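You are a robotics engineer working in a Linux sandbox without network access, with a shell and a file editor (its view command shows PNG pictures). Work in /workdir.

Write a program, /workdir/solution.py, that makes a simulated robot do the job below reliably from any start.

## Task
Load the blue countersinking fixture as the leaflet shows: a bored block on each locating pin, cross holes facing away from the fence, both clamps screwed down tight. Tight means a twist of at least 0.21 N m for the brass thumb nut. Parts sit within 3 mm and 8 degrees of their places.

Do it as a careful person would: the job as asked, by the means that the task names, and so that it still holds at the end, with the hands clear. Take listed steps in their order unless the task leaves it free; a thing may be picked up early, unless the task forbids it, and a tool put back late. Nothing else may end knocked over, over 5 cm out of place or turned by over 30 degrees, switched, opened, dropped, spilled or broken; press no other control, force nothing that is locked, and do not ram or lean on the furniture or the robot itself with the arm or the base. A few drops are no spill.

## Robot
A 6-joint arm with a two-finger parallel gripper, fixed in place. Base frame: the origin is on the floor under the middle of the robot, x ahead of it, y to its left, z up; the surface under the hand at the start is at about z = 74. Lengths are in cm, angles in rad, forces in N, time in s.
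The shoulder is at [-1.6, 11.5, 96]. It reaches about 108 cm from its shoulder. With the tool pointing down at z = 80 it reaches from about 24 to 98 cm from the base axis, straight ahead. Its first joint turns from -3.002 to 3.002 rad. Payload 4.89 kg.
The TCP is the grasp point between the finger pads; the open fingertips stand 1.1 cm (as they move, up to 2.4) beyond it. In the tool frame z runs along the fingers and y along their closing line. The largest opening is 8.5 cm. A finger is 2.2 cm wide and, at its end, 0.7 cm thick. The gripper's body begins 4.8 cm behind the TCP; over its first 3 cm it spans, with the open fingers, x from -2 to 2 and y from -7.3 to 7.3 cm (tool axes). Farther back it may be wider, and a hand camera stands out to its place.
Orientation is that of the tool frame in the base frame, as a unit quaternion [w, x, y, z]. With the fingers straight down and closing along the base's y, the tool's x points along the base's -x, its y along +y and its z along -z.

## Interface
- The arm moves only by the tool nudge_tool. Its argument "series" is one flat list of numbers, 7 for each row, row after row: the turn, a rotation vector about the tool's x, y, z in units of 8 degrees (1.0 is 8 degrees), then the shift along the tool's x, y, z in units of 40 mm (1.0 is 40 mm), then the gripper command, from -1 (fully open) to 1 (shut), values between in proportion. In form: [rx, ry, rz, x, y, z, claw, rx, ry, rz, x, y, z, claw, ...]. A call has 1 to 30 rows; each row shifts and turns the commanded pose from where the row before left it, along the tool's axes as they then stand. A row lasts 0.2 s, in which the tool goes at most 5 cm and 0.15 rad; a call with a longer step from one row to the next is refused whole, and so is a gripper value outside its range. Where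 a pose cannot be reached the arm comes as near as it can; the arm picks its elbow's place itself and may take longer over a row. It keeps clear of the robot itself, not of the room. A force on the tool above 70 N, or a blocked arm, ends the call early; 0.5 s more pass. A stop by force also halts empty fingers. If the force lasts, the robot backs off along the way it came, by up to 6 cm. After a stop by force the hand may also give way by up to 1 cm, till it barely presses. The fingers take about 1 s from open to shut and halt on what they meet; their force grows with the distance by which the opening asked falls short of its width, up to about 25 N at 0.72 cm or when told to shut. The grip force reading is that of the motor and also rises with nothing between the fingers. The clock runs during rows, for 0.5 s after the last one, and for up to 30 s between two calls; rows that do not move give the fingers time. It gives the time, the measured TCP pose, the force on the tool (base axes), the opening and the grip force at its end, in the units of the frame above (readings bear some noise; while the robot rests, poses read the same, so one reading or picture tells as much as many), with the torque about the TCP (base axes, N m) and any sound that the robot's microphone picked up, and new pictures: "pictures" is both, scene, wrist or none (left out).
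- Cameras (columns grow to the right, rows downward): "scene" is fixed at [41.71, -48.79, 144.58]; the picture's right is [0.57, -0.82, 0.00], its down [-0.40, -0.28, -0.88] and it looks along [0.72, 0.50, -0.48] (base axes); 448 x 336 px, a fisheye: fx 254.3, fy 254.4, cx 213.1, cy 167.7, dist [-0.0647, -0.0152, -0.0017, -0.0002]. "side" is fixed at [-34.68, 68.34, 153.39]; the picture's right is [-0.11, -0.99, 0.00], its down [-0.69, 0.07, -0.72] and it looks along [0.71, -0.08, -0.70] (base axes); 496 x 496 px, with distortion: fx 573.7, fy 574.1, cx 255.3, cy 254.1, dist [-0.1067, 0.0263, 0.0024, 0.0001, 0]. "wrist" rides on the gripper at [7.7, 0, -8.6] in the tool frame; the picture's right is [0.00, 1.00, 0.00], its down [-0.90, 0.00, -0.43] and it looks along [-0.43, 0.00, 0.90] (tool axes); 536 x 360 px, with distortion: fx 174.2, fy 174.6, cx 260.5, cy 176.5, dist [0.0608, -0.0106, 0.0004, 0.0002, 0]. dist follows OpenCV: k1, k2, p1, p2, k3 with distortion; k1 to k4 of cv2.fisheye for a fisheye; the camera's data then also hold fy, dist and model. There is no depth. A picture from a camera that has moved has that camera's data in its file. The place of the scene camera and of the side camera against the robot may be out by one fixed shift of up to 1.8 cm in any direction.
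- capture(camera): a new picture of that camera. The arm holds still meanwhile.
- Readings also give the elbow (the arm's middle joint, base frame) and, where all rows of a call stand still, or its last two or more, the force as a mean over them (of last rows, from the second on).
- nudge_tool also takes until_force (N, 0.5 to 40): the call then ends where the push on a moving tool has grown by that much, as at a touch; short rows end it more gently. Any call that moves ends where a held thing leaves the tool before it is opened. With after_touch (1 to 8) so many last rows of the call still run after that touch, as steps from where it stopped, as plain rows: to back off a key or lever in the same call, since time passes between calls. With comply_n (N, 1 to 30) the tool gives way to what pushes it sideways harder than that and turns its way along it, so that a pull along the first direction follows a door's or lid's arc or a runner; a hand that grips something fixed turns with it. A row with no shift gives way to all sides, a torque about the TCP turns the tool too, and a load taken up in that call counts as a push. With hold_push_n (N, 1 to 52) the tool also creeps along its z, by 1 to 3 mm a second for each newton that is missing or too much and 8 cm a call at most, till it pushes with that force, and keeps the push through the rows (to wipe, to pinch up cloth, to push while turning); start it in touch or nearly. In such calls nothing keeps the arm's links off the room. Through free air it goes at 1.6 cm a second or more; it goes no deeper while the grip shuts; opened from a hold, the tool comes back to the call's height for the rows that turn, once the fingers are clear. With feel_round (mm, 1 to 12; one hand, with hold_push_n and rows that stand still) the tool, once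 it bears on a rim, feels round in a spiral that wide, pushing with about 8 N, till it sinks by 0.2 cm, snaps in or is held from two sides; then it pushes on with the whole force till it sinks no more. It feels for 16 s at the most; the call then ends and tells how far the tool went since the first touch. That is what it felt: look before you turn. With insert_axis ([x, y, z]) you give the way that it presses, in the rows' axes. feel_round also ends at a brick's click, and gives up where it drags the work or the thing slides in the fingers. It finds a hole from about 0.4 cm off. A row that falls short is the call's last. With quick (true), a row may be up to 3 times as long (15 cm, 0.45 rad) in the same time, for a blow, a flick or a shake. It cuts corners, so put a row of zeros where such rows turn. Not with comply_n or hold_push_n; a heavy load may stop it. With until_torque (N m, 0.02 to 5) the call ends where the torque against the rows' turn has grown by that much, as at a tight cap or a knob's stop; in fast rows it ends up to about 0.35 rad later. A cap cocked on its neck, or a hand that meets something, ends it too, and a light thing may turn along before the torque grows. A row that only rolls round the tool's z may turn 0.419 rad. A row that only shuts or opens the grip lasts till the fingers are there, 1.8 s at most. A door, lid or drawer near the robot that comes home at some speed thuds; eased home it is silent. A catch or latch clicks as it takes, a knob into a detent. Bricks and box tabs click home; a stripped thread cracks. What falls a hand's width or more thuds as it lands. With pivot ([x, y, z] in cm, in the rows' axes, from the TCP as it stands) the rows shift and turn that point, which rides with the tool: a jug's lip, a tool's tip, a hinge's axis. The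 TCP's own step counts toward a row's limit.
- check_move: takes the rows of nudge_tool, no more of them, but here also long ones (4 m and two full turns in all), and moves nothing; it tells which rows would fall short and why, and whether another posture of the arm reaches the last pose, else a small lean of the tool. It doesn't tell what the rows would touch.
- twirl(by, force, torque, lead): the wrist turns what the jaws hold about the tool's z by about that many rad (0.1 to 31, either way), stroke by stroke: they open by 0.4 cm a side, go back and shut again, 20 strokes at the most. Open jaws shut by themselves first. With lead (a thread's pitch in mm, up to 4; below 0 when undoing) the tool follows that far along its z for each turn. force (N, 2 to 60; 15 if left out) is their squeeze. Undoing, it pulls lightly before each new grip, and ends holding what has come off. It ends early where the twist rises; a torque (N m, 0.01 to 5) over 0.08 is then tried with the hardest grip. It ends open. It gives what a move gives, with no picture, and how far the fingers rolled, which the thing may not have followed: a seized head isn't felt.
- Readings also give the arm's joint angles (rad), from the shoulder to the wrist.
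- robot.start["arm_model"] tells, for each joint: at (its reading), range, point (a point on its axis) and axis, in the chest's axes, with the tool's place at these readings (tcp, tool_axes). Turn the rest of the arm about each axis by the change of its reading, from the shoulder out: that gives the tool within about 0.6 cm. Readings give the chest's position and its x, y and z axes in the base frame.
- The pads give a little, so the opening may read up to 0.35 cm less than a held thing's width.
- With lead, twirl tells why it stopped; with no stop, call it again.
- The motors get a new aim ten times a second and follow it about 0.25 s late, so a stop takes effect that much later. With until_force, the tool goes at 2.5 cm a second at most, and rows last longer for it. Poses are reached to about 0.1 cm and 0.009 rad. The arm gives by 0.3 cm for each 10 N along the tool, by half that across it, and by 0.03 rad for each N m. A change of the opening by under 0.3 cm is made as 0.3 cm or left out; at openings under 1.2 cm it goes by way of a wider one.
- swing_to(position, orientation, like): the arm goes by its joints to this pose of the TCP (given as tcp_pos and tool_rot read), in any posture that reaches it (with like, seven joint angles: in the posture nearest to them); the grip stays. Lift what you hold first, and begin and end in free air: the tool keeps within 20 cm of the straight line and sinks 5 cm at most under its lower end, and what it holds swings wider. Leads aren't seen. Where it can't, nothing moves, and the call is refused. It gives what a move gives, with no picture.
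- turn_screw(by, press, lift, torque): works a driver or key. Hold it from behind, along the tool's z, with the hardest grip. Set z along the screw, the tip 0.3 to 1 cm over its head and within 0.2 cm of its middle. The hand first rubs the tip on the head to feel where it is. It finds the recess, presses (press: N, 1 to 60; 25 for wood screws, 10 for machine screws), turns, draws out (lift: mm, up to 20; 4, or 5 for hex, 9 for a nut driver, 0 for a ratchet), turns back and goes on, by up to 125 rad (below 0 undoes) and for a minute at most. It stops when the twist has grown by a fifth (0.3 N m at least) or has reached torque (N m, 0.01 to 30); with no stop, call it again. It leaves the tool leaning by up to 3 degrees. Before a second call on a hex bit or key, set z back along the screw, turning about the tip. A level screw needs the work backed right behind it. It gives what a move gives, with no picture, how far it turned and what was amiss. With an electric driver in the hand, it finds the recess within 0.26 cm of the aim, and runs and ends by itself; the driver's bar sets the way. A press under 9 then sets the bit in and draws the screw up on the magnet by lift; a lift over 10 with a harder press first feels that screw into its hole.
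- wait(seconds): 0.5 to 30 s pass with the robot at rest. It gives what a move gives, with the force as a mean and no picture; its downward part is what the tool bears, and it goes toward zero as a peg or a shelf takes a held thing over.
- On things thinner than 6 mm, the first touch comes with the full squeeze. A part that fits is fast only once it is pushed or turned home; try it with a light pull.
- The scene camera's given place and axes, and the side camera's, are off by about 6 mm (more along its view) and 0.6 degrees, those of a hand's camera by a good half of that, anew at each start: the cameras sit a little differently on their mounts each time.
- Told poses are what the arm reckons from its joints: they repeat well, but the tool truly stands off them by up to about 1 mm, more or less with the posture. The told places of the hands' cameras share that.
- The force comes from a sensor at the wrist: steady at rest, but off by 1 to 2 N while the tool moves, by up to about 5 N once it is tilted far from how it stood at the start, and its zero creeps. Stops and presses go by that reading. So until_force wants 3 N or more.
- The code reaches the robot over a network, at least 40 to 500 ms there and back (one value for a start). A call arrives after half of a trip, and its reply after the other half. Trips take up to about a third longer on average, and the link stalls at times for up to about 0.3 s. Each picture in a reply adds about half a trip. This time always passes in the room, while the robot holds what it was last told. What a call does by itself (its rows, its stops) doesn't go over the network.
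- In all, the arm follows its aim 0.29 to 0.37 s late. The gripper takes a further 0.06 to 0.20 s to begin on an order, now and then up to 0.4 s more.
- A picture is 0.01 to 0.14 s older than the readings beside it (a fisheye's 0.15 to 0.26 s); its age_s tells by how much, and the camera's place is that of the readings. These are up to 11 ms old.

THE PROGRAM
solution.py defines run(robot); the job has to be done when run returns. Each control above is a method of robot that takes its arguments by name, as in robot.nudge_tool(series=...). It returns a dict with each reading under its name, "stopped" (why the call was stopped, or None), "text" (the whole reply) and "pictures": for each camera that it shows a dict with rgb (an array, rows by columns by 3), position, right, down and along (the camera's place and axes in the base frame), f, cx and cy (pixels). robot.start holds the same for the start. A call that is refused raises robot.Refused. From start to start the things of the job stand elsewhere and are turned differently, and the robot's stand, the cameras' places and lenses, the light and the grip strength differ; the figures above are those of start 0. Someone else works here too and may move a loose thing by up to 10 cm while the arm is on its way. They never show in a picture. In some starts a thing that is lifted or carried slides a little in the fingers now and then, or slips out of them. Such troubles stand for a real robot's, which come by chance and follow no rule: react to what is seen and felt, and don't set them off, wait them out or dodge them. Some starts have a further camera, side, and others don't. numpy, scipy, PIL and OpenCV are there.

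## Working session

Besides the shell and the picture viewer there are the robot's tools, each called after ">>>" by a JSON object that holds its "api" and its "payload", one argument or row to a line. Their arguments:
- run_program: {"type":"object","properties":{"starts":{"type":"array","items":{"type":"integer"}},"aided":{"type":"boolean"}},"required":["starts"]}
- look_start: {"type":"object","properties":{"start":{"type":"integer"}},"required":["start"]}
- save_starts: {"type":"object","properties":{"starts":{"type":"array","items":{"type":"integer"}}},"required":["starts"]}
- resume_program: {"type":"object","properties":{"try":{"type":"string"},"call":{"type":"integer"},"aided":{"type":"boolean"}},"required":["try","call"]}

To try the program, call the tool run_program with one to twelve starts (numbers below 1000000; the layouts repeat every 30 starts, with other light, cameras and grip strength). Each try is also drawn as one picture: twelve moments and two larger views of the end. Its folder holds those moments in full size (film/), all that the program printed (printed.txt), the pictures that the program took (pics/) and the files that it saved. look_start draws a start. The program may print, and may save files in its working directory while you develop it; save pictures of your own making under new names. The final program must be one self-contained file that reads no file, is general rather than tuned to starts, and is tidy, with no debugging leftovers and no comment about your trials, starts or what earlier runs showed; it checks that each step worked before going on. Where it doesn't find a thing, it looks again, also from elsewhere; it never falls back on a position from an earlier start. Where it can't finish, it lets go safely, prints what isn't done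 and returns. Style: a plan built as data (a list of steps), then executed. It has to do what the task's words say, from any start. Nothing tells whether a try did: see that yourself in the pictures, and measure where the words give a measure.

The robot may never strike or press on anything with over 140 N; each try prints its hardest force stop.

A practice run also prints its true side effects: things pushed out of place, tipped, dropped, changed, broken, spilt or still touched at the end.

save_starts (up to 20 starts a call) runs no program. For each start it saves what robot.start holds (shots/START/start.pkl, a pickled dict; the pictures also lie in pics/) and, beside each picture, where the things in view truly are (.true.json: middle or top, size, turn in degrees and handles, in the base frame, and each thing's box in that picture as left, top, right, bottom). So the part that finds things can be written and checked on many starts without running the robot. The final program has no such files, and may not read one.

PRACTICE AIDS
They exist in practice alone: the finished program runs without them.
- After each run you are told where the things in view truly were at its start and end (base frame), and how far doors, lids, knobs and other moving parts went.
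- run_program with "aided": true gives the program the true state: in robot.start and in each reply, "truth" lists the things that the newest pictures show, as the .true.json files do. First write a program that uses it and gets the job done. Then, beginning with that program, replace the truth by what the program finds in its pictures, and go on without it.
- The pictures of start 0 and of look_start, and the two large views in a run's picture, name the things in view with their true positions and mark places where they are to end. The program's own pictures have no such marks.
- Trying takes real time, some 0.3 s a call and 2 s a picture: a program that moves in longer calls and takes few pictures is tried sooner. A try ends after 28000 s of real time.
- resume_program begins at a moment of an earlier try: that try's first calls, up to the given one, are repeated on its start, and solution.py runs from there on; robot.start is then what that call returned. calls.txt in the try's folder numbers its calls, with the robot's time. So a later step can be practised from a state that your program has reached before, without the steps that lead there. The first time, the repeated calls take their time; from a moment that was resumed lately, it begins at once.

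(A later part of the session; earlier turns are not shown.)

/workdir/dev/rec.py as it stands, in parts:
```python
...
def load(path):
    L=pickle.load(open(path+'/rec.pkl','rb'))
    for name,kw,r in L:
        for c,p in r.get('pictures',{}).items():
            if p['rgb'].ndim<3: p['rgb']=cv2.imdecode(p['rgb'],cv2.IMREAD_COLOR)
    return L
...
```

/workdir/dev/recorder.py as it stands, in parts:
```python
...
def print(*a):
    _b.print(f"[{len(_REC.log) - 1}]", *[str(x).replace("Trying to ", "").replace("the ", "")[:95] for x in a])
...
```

>>> {"api": "run_program", "payload": {
  "starts": [1001,1002,1003,1006,1009,1010,1013,1017,1021,1024,1026,1028]
}}

```text
start 1001: the program ran to its end; ended at 1014 s after 370 calls; force stops 0; side effects: none; picture: runs/028_start1001/film.png
truly, at the start (base frame, cm): locating pin middle [75.0, 14.1, 76.0], turned -163.0 degrees; bored steel block middle [61.5, 42.4, 75.8], turned 78.0 degrees; locating pin middle [61.2, 5.3, 76.0], turned -157.0 degrees; bored steel block middle [58.9, 31.0, 75.8], turned 169.0 degrees; locating pin middle [50.3, 28.0, 76.0], turned -164.0 degrees; bored steel block middle [62.8, 21.7, 75.8], turned 133.0 degrees; locating pin middle [96.6, 0.5, 76.0], turned -84.0 degrees; bored steel block middle [73.9, 33.0, 75.8], turned -51.0 degrees; bridge clamp middle [76.1, -9.9, 75.0], turned 97.0 degrees; thick washer middle [76.6, 27.4, 74.2], turned 123.0 degrees; bridge clamp middle [82.3, -0.2, 75.0], turned -137.0 degrees; thick washer middle [70.3, -1.6, 74.2], turned 24.0 degrees; brass thumb nut middle [88.5, 19.5, 74.8], turned -33.0 degrees; brass thumb nut middle [84.0, -6.6, 74.8], turned 99.0 degrees; locating pin stand middle [69.8, 9.0, 75.0],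 turned -45.0 degrees
truly, at the end (base frame, cm): locating pin middle [75.9, 20.5, 76.7], turned 152.0 degrees; bored steel block middle [86.2, 10.4, 78.8], turned -45.0 degrees; locating pin middle [81.3, 15.1, 76.7], turned 171.0 degrees; bored steel block middle [71.1, 25.3, 78.8], turned -44.0 degrees; locating pin middle [71.1, 25.3, 76.7], turned 136.0 degrees; bored steel block middle [75.9, 20.5, 78.8], turned -44.0 degrees; locating pin middle [86.1, 10.3, 76.7], turned -114.0 degrees; bored steel block middle [81.4, 15.1, 78.8], turned -45.0 degrees; bridge clamp middle [73.5, 22.9, 80.8], turned 136.0 degrees; thick washer middle [83.8, 12.8, 82.0], turned 165.0 degrees; bridge clamp middle [83.8, 12.7, 80.8], turned -45.0 degrees; thick washer middle [73.5, 22.9, 82.0], turned 115.0 degrees; brass thumb nut middle [83.7, 12.7, 83.1], turned 22.0 degrees; brass thumb nut middle [73.5, 22.9, 83.1], turned -147.0 degrees; locating pin stand middle [69.8, 9.0, 75.0], turned -45.0 degrees; fixture leaflet middle [97.1, 35.4, 87.3], turned -43.0 degrees
The thumb nut at -7.2 cm is tightened to 0.30 N m.
The thumb nut at +7.2 cm is tightened to 0.31 N m.

start 1002: the program ran to its end; ended at 999 s after 313 calls; force stops 0; side effects: none; picture: runs/028_start1002/film.png
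truly, at the start (base frame, cm): locating pin middle [15.3, 97.2, 76.0], turned 57.0 degrees; bored steel block middle [8.8, 73.7, 75.8], turned 73.0 degrees; locating pin middle [24.7, 39.3, 76.0], turned -44.0 degrees; bored steel block middle [0.2, 72.4, 75.8], turned -68.0 degrees; locating pin middle [33.2, 37.6, 76.0], turned 32.0 degrees; bored steel block middle [1.9, 83.0, 75.8], turned -25.0 degrees; locating pin middle [37.1, 66.8, 76.0], turned -160.0 degrees; bored steel block middle [20.7, 86.7, 75.8], turned -10.0 degrees; bridge clamp middle [27.1, 79.1, 75.0], turned -170.0 degrees; thick washer middle [26.2, 45.1, 74.2], turned 54.0 degrees; bridge clamp middle [33.1, 47.0, 75.0], turned -19.0 degrees; thick washer middle [46.0, 60.2, 74.2], turned -2.0 degrees; brass thumb nut middle [40.3, 48.9, 74.8], turned 154.0 degrees; brass thumb nut middle [29.4, 58.5, 74.8], turned 111.0 degrees; locating pin stand middle [16.8, 62.0, 75.0], turned -45.0 degrees
truly, at the end (base frame, cm): locating pin middle [28.3, 68.2, 76.7], turned -102.0 degrees; bored steel block middle [28.3, 68.2, 78.8], turned -45.0 degrees; locating pin middle [18.1, 78.4, 76.7], turned 44.0 degrees; bored steel block middle [22.9, 73.6, 78.8], turned -44.0 degrees; locating pin middle [22.9, 73.5, 76.7], turned 142.0 degrees; bored steel block middle [33.1, 63.3, 78.8], turned -46.0 degrees; locating pin middle [33.1, 63.3, 76.7], turned -30.0 degrees; bored steel block middle [18.1, 78.4, 78.8], turned -44.0 degrees; bridge clamp middle [30.7, 65.8, 80.8], turned -45.0 degrees; thick washer middle [30.8, 65.8, 82.0], turned 23.0 degrees; bridge clamp middle [20.5, 76.0, 80.8], turned -44.0 degrees; thick washer middle [20.5, 76.0, 82.0], turned 27.0 degrees; brass thumb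 nut middle [20.5, 75.9, 83.1], turned -87.0 degrees; brass thumb nut middle [30.7, 65.8, 83.1], turned -140.0 degrees; locating pin stand middle [16.8, 62.0, 75.0], turned -45.0 degrees; fixture leaflet middle [43.5, 88.8, 87.3], turned -45.0 degrees
Trying to fit the bored block at -10.6 cm: the bored block is no longer where it was
The thumb nut at -7.2 cm is tightened to 0.36 N m.
The thumb nut at +7.2 cm is tightened to 0.35 N m.

start 1003: the program ran to its end; ended at 728 s after 266 calls; force stops 0; side effects: none; picture: runs/028_start1003/film.png
truly, at the start (base frame, cm): locating pin middle [7.3, 88.8, 76.0], turned 144.0 degrees; bored steel block middle [29.0, 47.2, 75.8], turned -43.0 degrees; locating pin middle [41.3, 50.2, 76.0], turned -38.0 degrees; bored steel block middle [13.2, 85.2, 75.8], turned -105.0 degrees; locating pin middle [33.5, 84.0, 76.0], turned 166.0 degrees; bored steel block middle [36.0, 77.9, 75.8], turned 42.0 degrees; locating pin middle [49.7, 67.1, 76.0], turned 178.0 degrees; bored steel block middle [20.1, 76.9, 75.8], turned 68.0 degrees; bridge clamp middle [48.7, 45.9, 75.0], turned 113.0 degrees; thick washer middle [55.0, 54.8, 74.2], turned -56.0 degrees; bridge clamp middle [39.9, 43.0, 75.0], turned 172.0 degrees; thick washer middle [39.6, 35.0, 74.2], turned 114.0 degrees; brass thumb nut middle [39.6, 55.1, 74.8], turned -35.0 degrees; brass thumb nut middle [46.0, 71.9, 74.8], turned -137.0 degrees; locating pin stand middle [27.4, 58.5, 75.0], turned -45.0 degrees
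truly, at the end (base frame, cm): locating pin middle [43.7, 59.8, 76.7], turned 159.0 degrees; bored steel block middle [33.5, 70.0, 78.8], turned -45.0 degrees; locating pin middle [33.5, 70.0, 76.7], turned 50.0 degrees; bored steel block middle [28.7, 74.8, 78.8], turned -45.0 degrees; locating pin middle [38.9, 64.6, 76.7], turned -150.0 degrees; bored steel block middle [43.7, 59.8, 78.8], turned -45.0 degrees; locating pin middle [28.7, 74.8, 76.7], turned -97.0 degrees; bored steel block middle [38.9, 64.6, 78.8], turned -45.0 degrees; bridge clamp middle [31.1, 72.5, 80.8], turned 135.0 degrees; thick washer middle [41.3, 62.2, 82.0], turned -100.0 degrees; bridge clamp middle [41.3, 62.3, 80.8], turned 135.0 degrees; thick washer middle [31.1, 72.5, 82.0], turned -174.0 degrees; brass thumb nut middle [41.3, 62.2, 83.1], turned 77.0 degrees; brass thumb nut middle [31.1, 72.4, 83.1], turned -16.0 degrees; locating pin stand middle [27.4, 58.5, 75.0], turned -45.0 degrees; fixture leaflet middle [54.1, 85.3, 87.3], turned -45.0 degrees
The thumb nut at -7.2 cm is tightened to 0.36 N m.
The thumb nut at +7.2 cm is tightened to 0.35 N m.

start 1006: the program ran to its end; ended at 898 s after 365 calls; force stops 0; side effects: none; picture: runs/028_start1006/film.png
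truly, at the start (base frame, cm): locating pin middle [32.4, 63.4, 76.0], turned 62.0 degrees; bored steel block middle [39.9, 77.8, 75.8], turned 29.0 degrees; locating pin middle [44.1, 48.2, 76.0], turned -57.0 degrees; bored steel block middle [18.4, 55.2, 75.8], turned -37.0 degrees; locating pin middle [54.3, 60.5, 76.0], turned -149.0 degrees; bored steel block middle [20.3, 73.8, 75.8], turned 174.0 degrees; locating pin middle [37.3, 45.0, 76.0], turned -119.0 degrees; bored steel block middle [25.9, 89.7, 75.8], turned 53.0 degrees; bridge clamp middle [70.9, 56.0, 75.0], turned 135.0 degrees; thick washer middle [60.3, 49.7, 74.2], turned -13.0 degrees; bridge clamp middle [48.7, 64.4, 75.0], turned -71.0 degrees; thick washer middle [32.2, 38.2, 74.2], turned 75.0 degrees; brass thumb nut middle [52.7, 52.0, 74.9], turned 105.0 degrees; brass thumb nut middle [48.1, 73.0, 74.8], turned -61.0 degrees; locating pin stand middle [30.9, 54.9, 75.0], turned -45.0 degrees
truly, at the end (base frame, cm): locating pin middle [37.0, 66.5, 76.7], turned 136.0 degrees; bored steel block middle [42.5, 61.1, 78.8], turned -45.0 degrees; locating pin middle [42.4, 61.1, 76.7], turned 33.0 degrees; bored steel block middle [32.2, 71.3, 78.8], turned -44.0 degrees; locating pin middle [32.2, 71.3, 76.7], turned -60.0 degrees; bored steel block middle [37.0, 66.5, 78.8], turned -45.0 degrees; locating pin middle [47.2, 56.3, 76.7], turned 149.0 degrees; bored steel block middle [47.2, 56.4, 78.8], turned -44.0 degrees; bridge clamp middle [34.6, 68.9, 80.8], turned 136.0 degrees; thick washer middle [34.6, 68.9, 82.0], turned 60.0 degrees; bridge clamp middle [44.8, 58.7, 80.8], turned -44.0 degrees; thick washer middle [44.9, 58.7, 82.0], turned 13.0 degrees; brass thumb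 nut middle [44.8, 58.7, 83.1], turned -86.0 degrees; brass thumb nut middle [34.6, 68.9, 83.1], turned 50.0 degrees; locating pin stand middle [30.9, 54.9, 75.0], turned -45.0 degrees; fixture leaflet middle [56.7, 83.8, 87.3], turned -45.0 degrees
The thumb nut at -7.2 cm is tightened to 0.33 N m.
The thumb nut at +7.2 cm is tightened to 0.31 N m.

start 1009: the program ran to its end; ended at 1210 s after 391 calls; force stops 0; side effects: none; picture: runs/028_start1009/film.png
truly, at the start (base frame, cm): locating pin middle [14.3, 54.0, 76.0], turned -5.0 degrees; bored steel block middle [7.5, 71.7, 75.8], turned -43.0 degrees; locating pin middle [22.5, 68.8, 75.2], turned -52.0 degrees; bored steel block middle [32.5, 75.3, 75.8], turned -162.0 degrees; locating pin middle [45.1, 44.9, 76.0], turned -75.0 degrees; bored steel block middle [21.7, 80.1, 75.8], turned -104.0 degrees; locating pin middle [47.9, 61.4, 76.0], turned -171.0 degrees; bored steel block middle [35.7, 39.9, 75.8], turned 52.0 degrees; bridge clamp middle [68.6, 56.1, 75.0], turned -178.0 degrees; thick washer middle [47.8, 34.0, 74.2], turned -51.0 degrees; bridge clamp middle [56.5, 51.1, 75.0], turned -26.0 degrees; thick washer middle [25.0, 45.0, 74.2], turned -19.0 degrees; brass thumb nut middle [41.4, 33.2, 74.8], turned -162.0 degrees; brass thumb nut middle [53.6, 37.9, 74.8], turned -49.0 degrees; black air line middle [-2.4, 81.0, 74.3]; locating pin stand middle [20.3, 59.8, 75.0], turned -58.0 degrees
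truly, at the end (base frame, cm): locating pin middle [38.9, 57.6, 76.7], turned 56.0 degrees; bored steel block middle [38.9, 57.6, 78.8], turned -45.0 degrees; locating pin middle [43.7, 52.8, 76.7], turned -145.0 degrees; bored steel block middle [43.7, 52.8, 78.8], turned -45.0 degrees; locating pin middle [33.5, 62.9, 76.7], turned 30.0 degrees; bored steel block middle [28.7, 67.8, 78.8], turned -45.0 degrees; locating pin middle [28.7, 67.8, 76.7], turned -81.0 degrees; bored steel block middle [33.5, 63.0, 78.8], turned -45.0 degrees; bridge clamp middle [41.3, 55.2, 80.8], turned 135.0 degrees; thick washer middle [41.3, 55.2, 82.0], turned -53.0 degrees; bridge clamp middle [31.2, 65.4, 80.8], turned -45.0 degrees; thick washer middle [31.1, 65.3, 82.0], turned -66.0 degrees; brass thumb nut middle [31.1, 65.3, 83.1], turned -46.0 degrees; brass thumb nut middle [41.3, 55.2, 83.1], turned 74.0 degrees; locating pin stand middle [20.3, 59.8, 75.0], turned -58.0 degrees; fixture leaflet middle [48.5, 80.9, 87.3], turned -44.0 degrees
Trying to fit the locating pin at +10.6 cm: the locating pin does not go on
The thumb nut at -7.2 cm is tightened to 0.31 N m.
The thumb nut at +7.2 cm is tightened to 0.34 N m.

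start 1010: the program ran to its end; ended at 1140 s after 379 calls; force stops 0; side effects: none; picture: runs/028_start1010/film.png
truly, at the start (base frame, cm): locating pin middle [65.2, 29.4, 76.0], turned -128.0 degrees; bored steel block middle [65.2, 48.1, 75.8], turned -125.0 degrees; locating pin middle [51.0, 25.8, 76.0], turned 111.0 degrees; bored steel block middle [61.4, 15.8, 75.8], turned -21.0 degrees; locating pin middle [60.9, 6.9, 76.0], turned 38.0 degrees; bored steel block middle [53.2, 62.8, 75.8], turned -60.0 degrees; locating pin middle [84.9, 35.0, 76.0], turned 86.0 degrees; bored steel block middle [82.9, 52.4, 75.8], turned -153.0 degrees; bridge clamp middle [84.7, 20.9, 75.0], turned -101.0 degrees; thick washer middle [75.9, 16.6, 74.2], turned -132.0 degrees; bridge clamp middle [85.9, 8.2, 75.0], turned 10.0 degrees; thick washer middle [52.7, 17.4, 74.2], turned 125.0 degrees; brass thumb nut middle [82.3, 27.6, 74.8], turned 24.0 degrees; brass thumb nut middle [50.9, 4.3, 74.8], turned 35.0 degrees; locating pin stand middle [60.7, 32.0, 75.0], turned -90.0 degrees
truly, at the end (base frame, cm): locating pin middle [73.2, 42.6, 76.7], turned -54.0 degrees; bored steel block middle [73.2, 28.2, 78.8], turned -90.0 degrees; locating pin middle [73.2, 35.8, 76.7], turned -173.0 degrees; bored steel block middle [73.2, 35.8, 78.8], turned -90.0 degrees; locating pin middle [73.2, 28.2, 76.7], turned 126.0 degrees; bored steel block middle [73.2, 42.6, 78.8], turned -90.0 degrees; locating pin middle [73.2, 21.4, 76.7], turned -11.0 degrees; bored steel block middle [73.3, 21.4, 78.8], turned -90.0 degrees; bridge clamp middle [73.3, 24.7, 80.8], turned -90.0 degrees; thick washer middle [73.2, 24.8, 82.0], turned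 -146.0 degrees; bridge clamp middle [73.2, 39.2, 80.8], turned 90.0 degrees; thick washer middle [73.2, 39.2, 82.0], turned 139.0 degrees; brass thumb nut middle [73.2, 24.8, 83.1], turned 133.0 degrees; brass thumb nut middle [73.2, 39.2, 83.1], turned 167.0 degrees; locating pin stand middle [60.7, 32.0, 75.0], turned -90.0 degrees; fixture leaflet middle [98.5, 34.4, 87.3], turned -90.0 degrees
Trying to fit the locating pin at +3.8 cm: the arm was stopped: stopped in row 5: the held thing left the tool; the commanded pose is now the measured one
Trying to fit the locating pin at +10.6 cm: the locating pin was not gripped
Trying to fit the bored block at -10.6 cm: the arm was stopped: stopped in row 7: the held thing left the tool; the commanded pose is now the measured one
The thumb nut at -7.2 cm is tightened to 0.36 N m.
The thumb nut at +7.2 cm is tightened to 0.36 N m.

start 1013: the program ran to its end; ended at 789 s after 282 calls; force stops 0; side effects: none; picture: runs/028_start1013/film.png
truly, at the start (base frame, cm): locating pin middle [65.3, -62.4, 76.0], turned 117.0 degrees; bored steel block middle [41.7, -45.7, 75.8], turned 63.0 degrees; locating pin middle [27.1, -61.7, 76.0], turned -180.0 degrees; bored steel block middle [38.2, -35.6, 75.8], turned -50.0 degrees; locating pin middle [28.8, -42.7, 76.0], turned -128.0 degrees; bored steel block middle [51.7, -57.5, 75.8], turned -18.0 degrees; locating pin middle [34.4, -46.9, 76.0], turned -28.0 degrees; bored steel block middle [18.5, -48.4, 75.8], turned -178.0 degrees; bridge clamp middle [9.8, -60.8, 75.0], turned -58.0 degrees; thick washer middle [39.1, -72.8, 74.2], turned 1.0 degrees; bridge clamp middle [15.2, -86.4, 75.0], turned 130.0 degrees; thick washer middle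 [15.7, -79.9, 74.2], turned -117.0 degrees; brass thumb nut middle [45.3, -65.3, 74.8], turned 12.0 degrees; brass thumb nut middle [31.7, -79.4, 74.8], turned 33.0 degrees; locating pin stand middle [23.1, -55.7, 75.0], turned -135.0 degrees
truly, at the end (base frame, cm): locating pin middle [24.5, -72.0, 76.7], turned 177.0 degrees; bored steel block middle [29.3, -67.2, 78.8], turned -135.0 degrees; locating pin middle [34.6, -61.8, 76.7], turned 136.0 degrees; bored steel block middle [34.6, -61.8, 78.8], turned -135.0 degrees; locating pin middle [39.4, -57.0, 76.7], turned 174.0 degrees; bored steel block middle [24.5, -72.0, 78.8], turned -135.0 degrees; locating pin middle [29.3, -67.2, 76.7], turned -119.0 degrees; bored steel block middle [39.4, -57.0, 78.8], turned -135.0 degrees; bridge clamp middle [37.0, -59.3, 80.8], turned 45.0 degrees; thick washer middle [37.0, -59.3, 82.0], turned 90.0 degrees; bridge clamp middle [26.8, -69.6, 80.8], turned -135.0 degrees; thick washer middle [26.9, -69.6, 82.0], turned -131.0 degrees; brass thumb nut middle [37.0, -59.4, 83.1], turned 112.0 degrees; brass thumb nut middle [26.9, -69.6, 83.1], turned 128.0 degrees; locating pin stand middle [23.1, -55.7, 75.0], turned -135.0 degrees; fixture leaflet middle [48.8, -83.0, 87.3], turned -136.0 degrees
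The thumb nut at -7.2 cm is tightened to 0.33 N m.
The thumb nut at +7.2 cm is tightened to 0.35 N m.

start 1017: the program ran to its end; ended at 953 s after 324 calls; force stops 0; side effects: none; picture: runs/028_start1017/film.png
truly, at the start (base frame, cm): locating pin middle [49.5, 52.5, 75.2], turned -139.0 degrees; bored steel block middle [24.1, 87.7, 75.8], turned -79.0 degrees; locating pin middle [36.6, 82.5, 76.0], turned -114.0 degrees; bored steel block middle [13.6, 69.7, 75.8], turned -135.0 degrees; locating pin middle [50.0, 49.3, 76.0], turned -179.0 degrees; bored steel block middle [10.1, 75.9, 75.8], turned -63.0 degrees; locating pin middle [6.3, 69.1, 76.0], turned -76.0 degrees; bored steel block middle [41.5, 74.2, 75.8], turned 150.0 degrees; bridge clamp middle [57.3, 55.3, 75.0], turned -102.0 degrees; thick washer middle [51.7, 43.3, 74.2], turned 75.0 degrees; bridge clamp middle [43.7, 45.3, 75.0], turned 173.0 degrees; thick washer middle [25.5, 51.1, 74.2], turned 125.0 degrees; brass thumb nut middle [48.6, 68.9, 74.8], turned 82.0 degrees; brass thumb nut middle [39.1, 55.7, 74.8], turned -130.0 degrees; locating pin stand middle [27.4, 58.5, 75.0], turned -45.0 degrees
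truly, at the end (base frame, cm): locating pin middle [43.7, 59.8, 76.7], turned 27.0 degrees; bored steel block middle [33.5, 70.1, 78.8], turned -45.0 degrees; locating pin middle [28.7, 74.8, 76.7], turned -40.0 degrees; bored steel block middle [43.6, 59.8, 78.8], turned -45.0 degrees; locating pin middle [33.5, 70.0, 76.7], turned -76.0 degrees; bored steel block middle [38.8, 64.6, 78.8], turned -45.0 degrees; locating pin middle [38.9, 64.6, 76.7], turned 10.0 degrees; bored steel block middle [28.7, 74.9, 78.8], turned -45.0 degrees; bridge clamp middle [31.1, 72.4, 80.8], turned -45.0 degrees; thick washer middle [31.2, 72.5, 82.0], turned 105.0 degrees; bridge clamp middle [41.3, 62.3, 80.8], turned 136.0 degrees; thick washer middle [41.3, 62.2, 82.0], turned 59.0 degrees; brass thumb nut middle [31.1, 72.4, 83.1], turned -164.0 degrees; brass thumb nut middle [41.3, 62.2, 83.1], turned -17.0 degrees; locating pin stand middle [27.4, 58.5, 75.0], turned -45.0 degrees; fixture leaflet middle [51.5, 86.8, 87.3], turned -47.0 degrees
Trying to fit the locating pin at +10.6 cm: the arm was stopped: stopped in row 5: the held thing left the tool; the commanded pose is now the measured one
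Trying to fit the washer at +7.2 cm: the arm was stopped: stopped in row 5: the held thing left the tool; the commanded pose is now the measured one
The thumb nut at -7.2 cm is tightened to 0.34 N m.
The thumb nut at +7.2 cm is tightened to 0.40 N m.

start 1021: the program ran to its end; ended at 989 s after 303 calls; force stops 0; side effects: none; picture: runs/028_start1021/film.png
truly, at the start (base frame, cm): locating pin middle [33.9, 59.4, 76.0], turned 118.0 degrees; bored steel block middle [22.2, 89.1, 75.8], turned 104.0 degrees; locating pin middle [11.2, 81.5, 76.0], turned -43.0 degrees; bored steel block middle [29.5, 84.1, 75.8], turned 139.0 degrees; locating pin middle [4.5, 67.4, 76.0], turned 40.0 degrees; bored steel block middle [6.0, 78.2, 75.8], turned 42.0 degrees; locating pin middle [43.8, 68.2, 76.0], turned 85.0 degrees; bored steel block middle [35.2, 79.2, 75.8], turned -92.0 degrees; bridge clamp middle [40.5, 45.5, 75.0], turned -47.0 degrees; thick washer middle [52.0, 58.7, 74.2], turned -79.0 degrees; bridge clamp middle [42.7, 53.6, 75.0], turned 21.0 degrees; thick washer middle [25.1, 47.9, 74.2], turned 68.0 degrees; brass thumb nut middle [47.9, 62.6, 74.8], turned -13.0 degrees; brass thumb nut middle [35.3, 53.9, 74.8], turned -129.0 degrees; locating pin stand middle [23.8, 62.0, 75.0], turned -45.0 degrees
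truly, at the end (base frame, cm): locating pin middle [30.0, 73.5, 76.7], turned -156.0 degrees; bored steel block middle [25.2, 78.3, 78.8], turned -44.0 degrees; locating pin middle [35.4, 68.2, 76.7], turned 30.0 degrees; bored steel block middle [35.3, 68.2, 78.8], turned -44.0 degrees; locating pin middle [25.2, 78.4, 76.7], turned 96.0 degrees; bored steel block middle [30.0, 73.6, 78.8], turned -45.0 degrees; locating pin middle [40.2, 63.4, 76.7], turned 173.0 degrees; bored steel block middle [40.1, 63.4, 78.8], turned -44.0 degrees; bridge clamp middle [27.6, 75.9, 80.8], turned -45.0 degrees; thick washer middle [37.8, 65.8, 82.0], turned -169.0 degrees; bridge clamp middle [37.8, 65.9, 80.8], turned -44.0 degrees; thick washer middle [27.6, 76.0, 82.0], turned 22.0 degrees; brass thumb nut middle [37.8, 65.8, 83.1], turned 132.0 degrees; brass thumb nut middle [27.6, 75.9, 83.1], turned 42.0 degrees; locating pin stand middle [23.8, 62.0, 75.0], turned -45.0 degrees; fixture leaflet middle [45.8, 90.6, 87.3], turned -46.0 degrees
Trying to fit the bored block at -3.8 cm: the bored block is no longer where it was
The thumb nut at -7.2 cm is tightened to 0.35 N m.
The thumb nut at +7.2 cm is tightened to 0.35 N m.

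start 1024: the program ran to its end; ended at 873 s after 288 calls; force stops 0; side effects: none; picture: runs/028_start1024/film.png
truly, at the start (base frame, cm): locating pin middle [81.3, 51.5, 76.0], turned -81.0 degrees; bored steel block middle [83.6, 44.2, 75.8], turned -65.0 degrees; locating pin middle [66.6, 41.9, 76.0], turned 13.0 degrees; bored steel block middle [71.2, 48.3, 75.8], turned 26.0 degrees; locating pin middle [86.3, 34.2, 76.0], turned 53.0 degrees; bored steel block middle [56.8, 30.8, 75.8], turned 56.0 degrees; locating pin middle [61.3, 42.6, 76.0], turned 86.0 degrees; bored steel block middle [58.0, 56.3, 75.8], turned 5.0 degrees; bridge clamp middle [85.8, 22.0, 75.0], turned -125.0 degrees; thick washer middle [84.1, 16.3, 74.2], turned 84.0 degrees; bridge clamp middle [67.7, 11.3, 75.0], turned 168.0 degrees; thick washer middle [87.9, 31.7, 74.2], turned 147.0 degrees; brass thumb nut middle [65.4, 2.3, 74.8], turned -66.0 degrees; brass thumb nut middle [87.1, 0.2, 74.8], turned -92.0 degrees
truly, at the end (base frame, cm): locating pin middle [78.2, 16.4, 76.7], turned -19.0 degrees; bored steel block middle [78.2, 16.4, 78.8], turned -89.0 degrees; locating pin middle [78.2, 23.2, 76.7], turned 71.0 degrees; bored steel block middle [78.2, 37.6, 78.8], turned -90.0 degrees; locating pin middle [78.2, 30.8, 76.7], turned 127.0 degrees; bored steel block middle [78.2, 23.2, 78.8], turned -89.0 degrees; locating pin middle [78.2, 37.6, 76.7], turned 144.0 degrees; bored steel block middle [78.2, 30.8, 78.8], turned -90.0 degrees; bridge clamp middle [78.3, 19.7, 80.8], turned -89.0 degrees; thick washer middle [78.2, 19.7, 82.0], turned 26.0 degrees; bridge clamp middle [78.1, 34.2, 80.8], turned 90.0 degrees;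 thick washer middle [78.1, 34.2, 82.0], turned -169.0 degrees; brass thumb nut middle [78.2, 19.8, 83.1], turned 59.0 degrees; brass thumb nut middle [78.2, 34.2, 83.1], turned 36.0 degrees; locating pin stand middle [65.7, 27.0, 75.0], turned -90.0 degrees; fixture leaflet middle [102.7, 26.8, 87.3], turned -94.0 degrees
The thumb nut at -7.2 cm is tightened to 0.34 N m.
The thumb nut at +7.2 cm is tightened to 0.34 N m.

start 1026: the program ran to its end; ended at 877 s after 313 calls; force stops 0; side effects: none; picture: runs/028_start1026/film.png
truly, at the start (base frame, cm): locating pin middle [12.6, 80.8, 76.0], turned -26.0 degrees; bored steel block middle [25.1, 46.0, 75.8], turned -149.0 degrees; locating pin middle [48.3, 47.1, 76.0], turned -42.0 degrees; bored steel block middle [12.3, 58.8, 75.8], turned -130.0 degrees; locating pin middle [37.0, 77.2, 76.0], turned 162.0 degrees; bored steel block middle [11.2, 68.7, 75.8], turned -154.0 degrees; locating pin middle [39.1, 48.8, 76.0], turned -112.0 degrees; bored steel block middle [16.4, 50.8, 75.8], turned -110.0 degrees; bridge clamp middle [33.4, 47.5, 75.0], turned -52.0 degrees; thick washer middle [50.6, 68.9, 74.2], turned 45.0 degrees; bridge clamp middle [50.0, 76.6, 75.0], turned 78.0 degrees; thick washer middle [49.7, 55.9, 74.2], turned -95.0 degrees; brass thumb nut middle [56.6, 59.6, 74.8], turned -128.0 degrees; brass thumb nut middle [61.3, 67.5, 74.8], turned 5.0 degrees; locating pin stand middle [33.0, 55.7, 75.0], turned 0.0 degrees
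truly, at the end (base frame, cm): locating pin middle [22.4, 68.2, 76.7], turned -101.0 degrees; bored steel block middle [29.2, 68.2, 78.8], turned 0.0 degrees; locating pin middle [36.8, 68.2, 76.7], turned -75.0 degrees; bored steel block middle [36.8, 68.2, 78.8], turned 0.0 degrees; locating pin middle [29.2, 68.2, 76.7], turned 101.0 degrees; bored steel block middle [43.6, 68.2, 78.8], turned 1.0 degrees; locating pin middle [43.6, 68.2, 76.7], turned -160.0 degrees; bored steel block middle [22.4, 68.2, 78.8], turned 0.0 degrees; bridge clamp middle [40.3, 68.2, 80.8], turned 1.0 degrees; thick washer middle [40.2, 68.2, 82.0], turned 32.0 degrees; bridge clamp middle [25.8, 68.3, 80.8], turned 0.0 degrees; thick washer middle [25.9, 68.3, 82.0], turned 7.0 degrees; brass thumb nut middle [40.2, 68.2, 83.1], turned -20.0 degrees; brass thumb nut middle [25.8, 68.2, 83.1], turned 118.0 degrees; locating pin stand middle [33.0, 55.7, 75.0], turned 0.0 degrees; fixture leaflet middle [32.5, 94.0, 87.3], turned -1.0 degrees
Trying to fit the bored block at +10.6 cm: the arm was stopped: stopped in row 13: the held thing left the tool; the commanded pose is now the measured one
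The thumb nut at -7.2 cm is tightened to 0.34 N m.
The thumb nut at +7.2 cm is tightened to 0.34 N m.

start 1028: the program ran to its end; ended at 873 s after 286 calls; force stops 0; side effects: none; picture: runs/028_start1028/film.png
truly, at the start (base frame, cm): locating pin middle [31.4, 43.3, 76.0], turned -44.0 degrees; bored steel block middle [24.8, 75.7, 75.8], turned -38.0 degrees; locating pin middle [12.4, 86.9, 76.0], turned -29.0 degrees; bored steel block middle [43.5, 76.3, 75.8], turned -156.0 degrees; locating pin middle [38.9, 73.7, 75.2], turned 149.0 degrees; bored steel block middle [15.1, 69.4, 75.8], turned 116.0 degrees; locating pin middle [43.6, 45.3, 76.0], turned -105.0 degrees; bored steel block middle [20.3, 87.5, 75.8], turned -117.0 degrees; bridge clamp middle [19.9, 56.1, 75.0], turned -151.0 degrees; thick washer middle [40.5, 41.3, 74.2], turned 85.0 degrees; bridge clamp middle [53.3, 43.4, 75.0], turned 170.0 degrees; thick washer middle [57.4, 52.1, 74.2], turned 179.0 degrees; brass thumb nut middle [33.5, 61.7, 74.8], turned -74.0 degrees; brass thumb nut middle [52.1, 63.4, 74.8], turned -133.0 degrees; steel axle middle [74.7, 9.0, 78.4], turned -45.0 degrees; steel axle middle [77.6, 6.2, 78.4], turned -45.0 degrees
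truly, at the end (base frame, cm): locating pin middle [32.2, 71.3, 76.7], turned 40.0 degrees; bored steel block middle [42.4, 61.1, 78.8], turned -45.0 degrees; locating pin middle [42.4, 61.1, 76.7], turned 12.0 degrees; bored steel block middle [32.2, 71.3, 78.8], turned -45.0 degrees; locating pin middle [47.2, 56.3, 76.7], turned -177.0 degrees; bored steel block middle [37.0, 66.5, 78.8], turned -45.0 degrees; locating pin middle [37.1, 66.5, 76.7], turned 1.0 degrees; bored steel block middle [47.2, 56.3, 78.8], turned -44.0 degrees; bridge clamp middle [34.7, 68.9, 80.8], turned -45.0 degrees; thick washer middle [44.7, 58.7, 82.0], turned 40.0 degrees; bridge clamp middle [44.8, 58.7, 80.8], turned 136.0 degrees; thick washer middle [34.7, 68.9, 82.0], turned 148.0 degrees; brass thumb nut middle [44.8, 58.7, 83.1], turned 24.0 degrees; brass thumb nut middle [34.6, 68.9, 83.1], turned -17.0 degrees; locating pin stand middle [30.9, 54.9, 75.0], turned -45.0 degrees; fixture leaflet middle [57.7, 81.7, 87.3], turned -45.0 degrees
The thumb nut at -7.2 cm is tightened to 0.37 N m.
The thumb nut at +7.2 cm is tightened to 0.36 N m.
```

```bash
cd /workdir; md5sum solution.py tmp/final_b.py runs/028_start1009/solution.py; python3 - <<'EOF'
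import glob,cv2,json,numpy as np
tiles=[]
for d in sorted(glob.glob('runs/028_*')):
    p=sorted(glob.glob(d+'/pics/*wrist.png'))[-1]
    im=cv2.imread(p)[125:235,185:445]
    im=cv2.resize(im[::-1,::-1],None,fx=1.7,fy=1.7,interpolation=cv2.INTER_CUBIC)
    cv2.putText(im,d[-4:],(4,180),0,0.55,(0,255,255),2)
    tiles.append(im)
cv2.imwrite('tmp/ends028.png',np.vstack([np.hstack(tiles[i:i+3]) for i in range(0,12,3)]))
for p in sorted(glob.glob('runs/028_start1009/pics/*wrist.json')):
    n=int(p.split('/')[-1][:3]); j=json.load(open(p))
    if 45<n<150: print(n,np.round(j['position'],0).astype(int).tolist(),end='; ')
EOF
```

```text
cc90ccbf8dd62a910c0b782c766be65f  solution.py
cc90ccbf8dd62a910c0b782c766be65f  tmp/final_b.py
cc90ccbf8dd62a910c0b782c766be65f  runs/028_start1009/solution.py
47 [39, 58, 92]; 54 [24, 54, 93]; 55 [12, 47, 93]; 59 [44, 52, 92]; 66 [30, 48, 93]; 67 [22, 78, 90]; 69 [13, 69, 90]; 70 [22, 59, 90]; 72 [18, 66, 94]; 81 [25, 49, 102]; 83 [42, 32, 102]; 84 [54, 40, 100]; 85 [34, 58, 100]; 86 [15, 78, 100]; 88 [8, 66, 102]; 89 [34, 59, 90]; 91 [24, 50, 90]; 92 [34, 40, 90]; 93 [30, 51, 93]; 104 [25, 49, 102]; 106 [42, 32, 102]; 107 [54, 39, 100]; 108 [34, 59, 100]; 109 [15, 78, 100]; 111 [8, 66, 102]; 112 [32, 59, 90]; 114 [23, 49, 90]; 115 [32, 39, 90]; 116 [30, 49, 94]; 120 [47, 42, 88]; 135 [35, 44, 93]; 136 [25, 49, 102]; 138 [42, 32, 102]; 139 [54, 39, 100]; 140 [34, 59, 100]; 141 [15, 77, 100]; 142 [8, 66, 102]; 143 [31, 57, 90]; 145 [22, 48, 90]; 146 [31, 38, 90]; 147 [23, 39, 85]; 
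```

View /workdir/tmp/ends028.png

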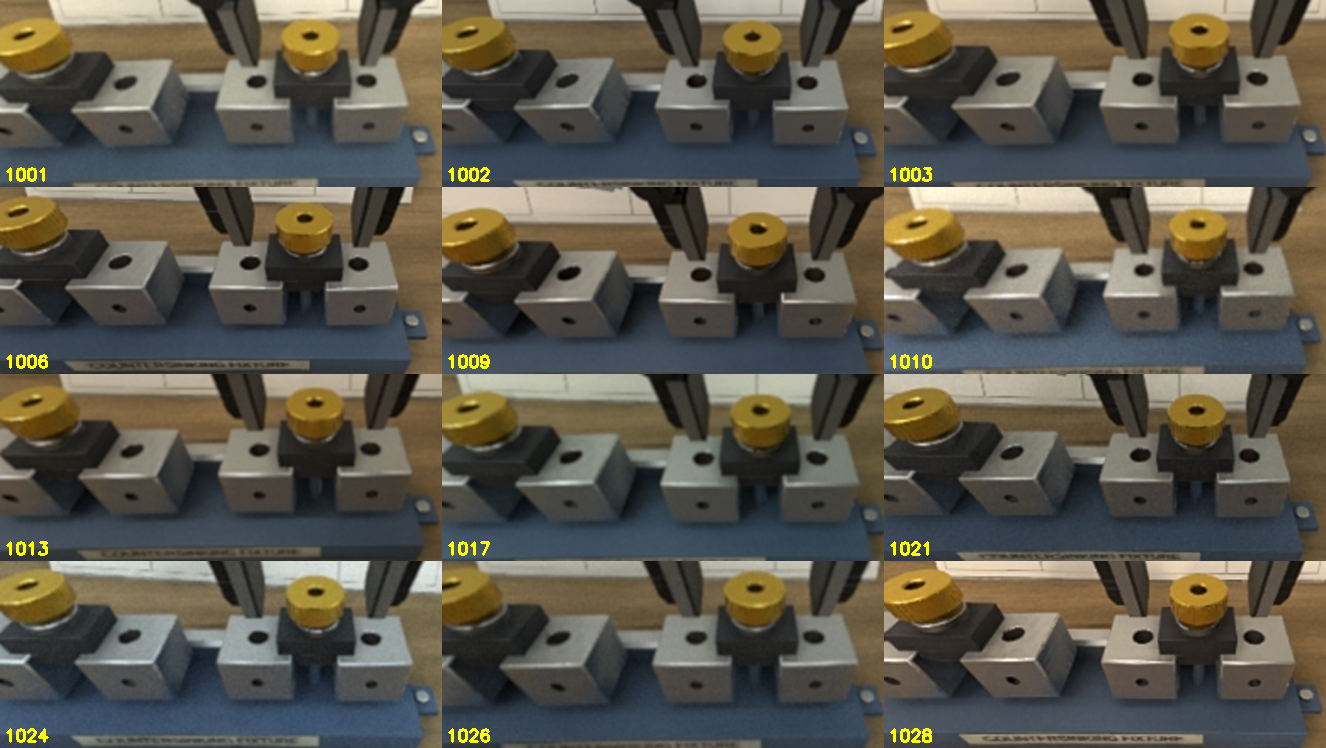

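```bash
cd /workdir; python3 - <<'EOF'
import cv2,numpy as np
tiles=[]
for n in (89,91,93,112,114,115,116,120,143):
    im=cv2.imread(f'runs/028_start1009/pics/{n:03d}_wrist.png')[130:250,200:330]
    im=cv2.resize(im[::-1,::-1],None,fx=3,fy=3,interpolation=cv2.INTER_CUBIC)
    cv2.putText(im,str(n),(4,20),0,0.7,(0,255,255),2); tiles.append(im)
cv2.imwrite('tmp/pin1009.png',np.vstack([np.hstack(tiles[i:i+3]) for i in range(0,9,3)]))
EOF
```

```text
(no output)
```

View /workdir/tmp/pin1009.png

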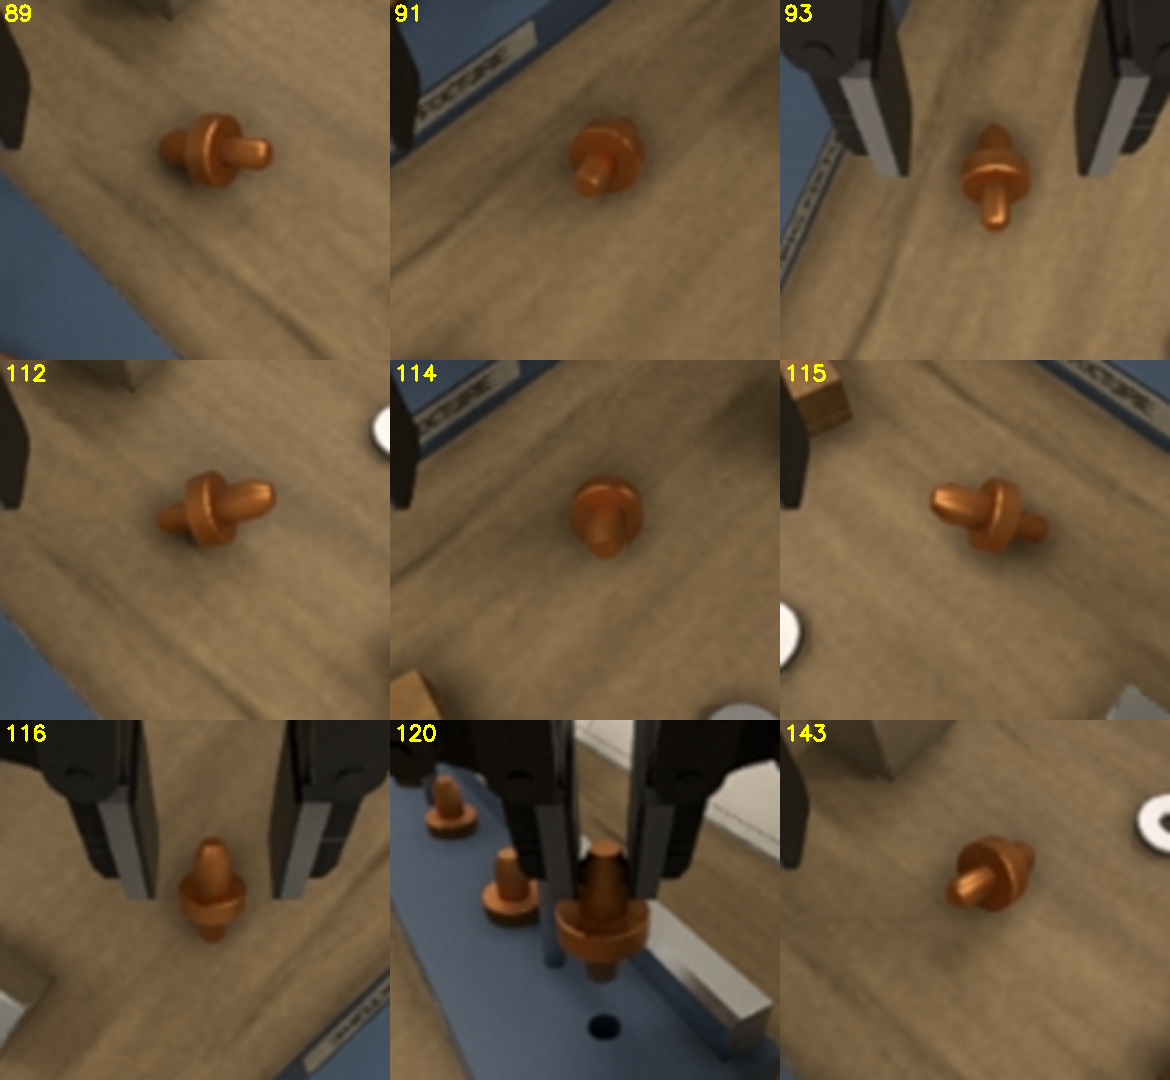

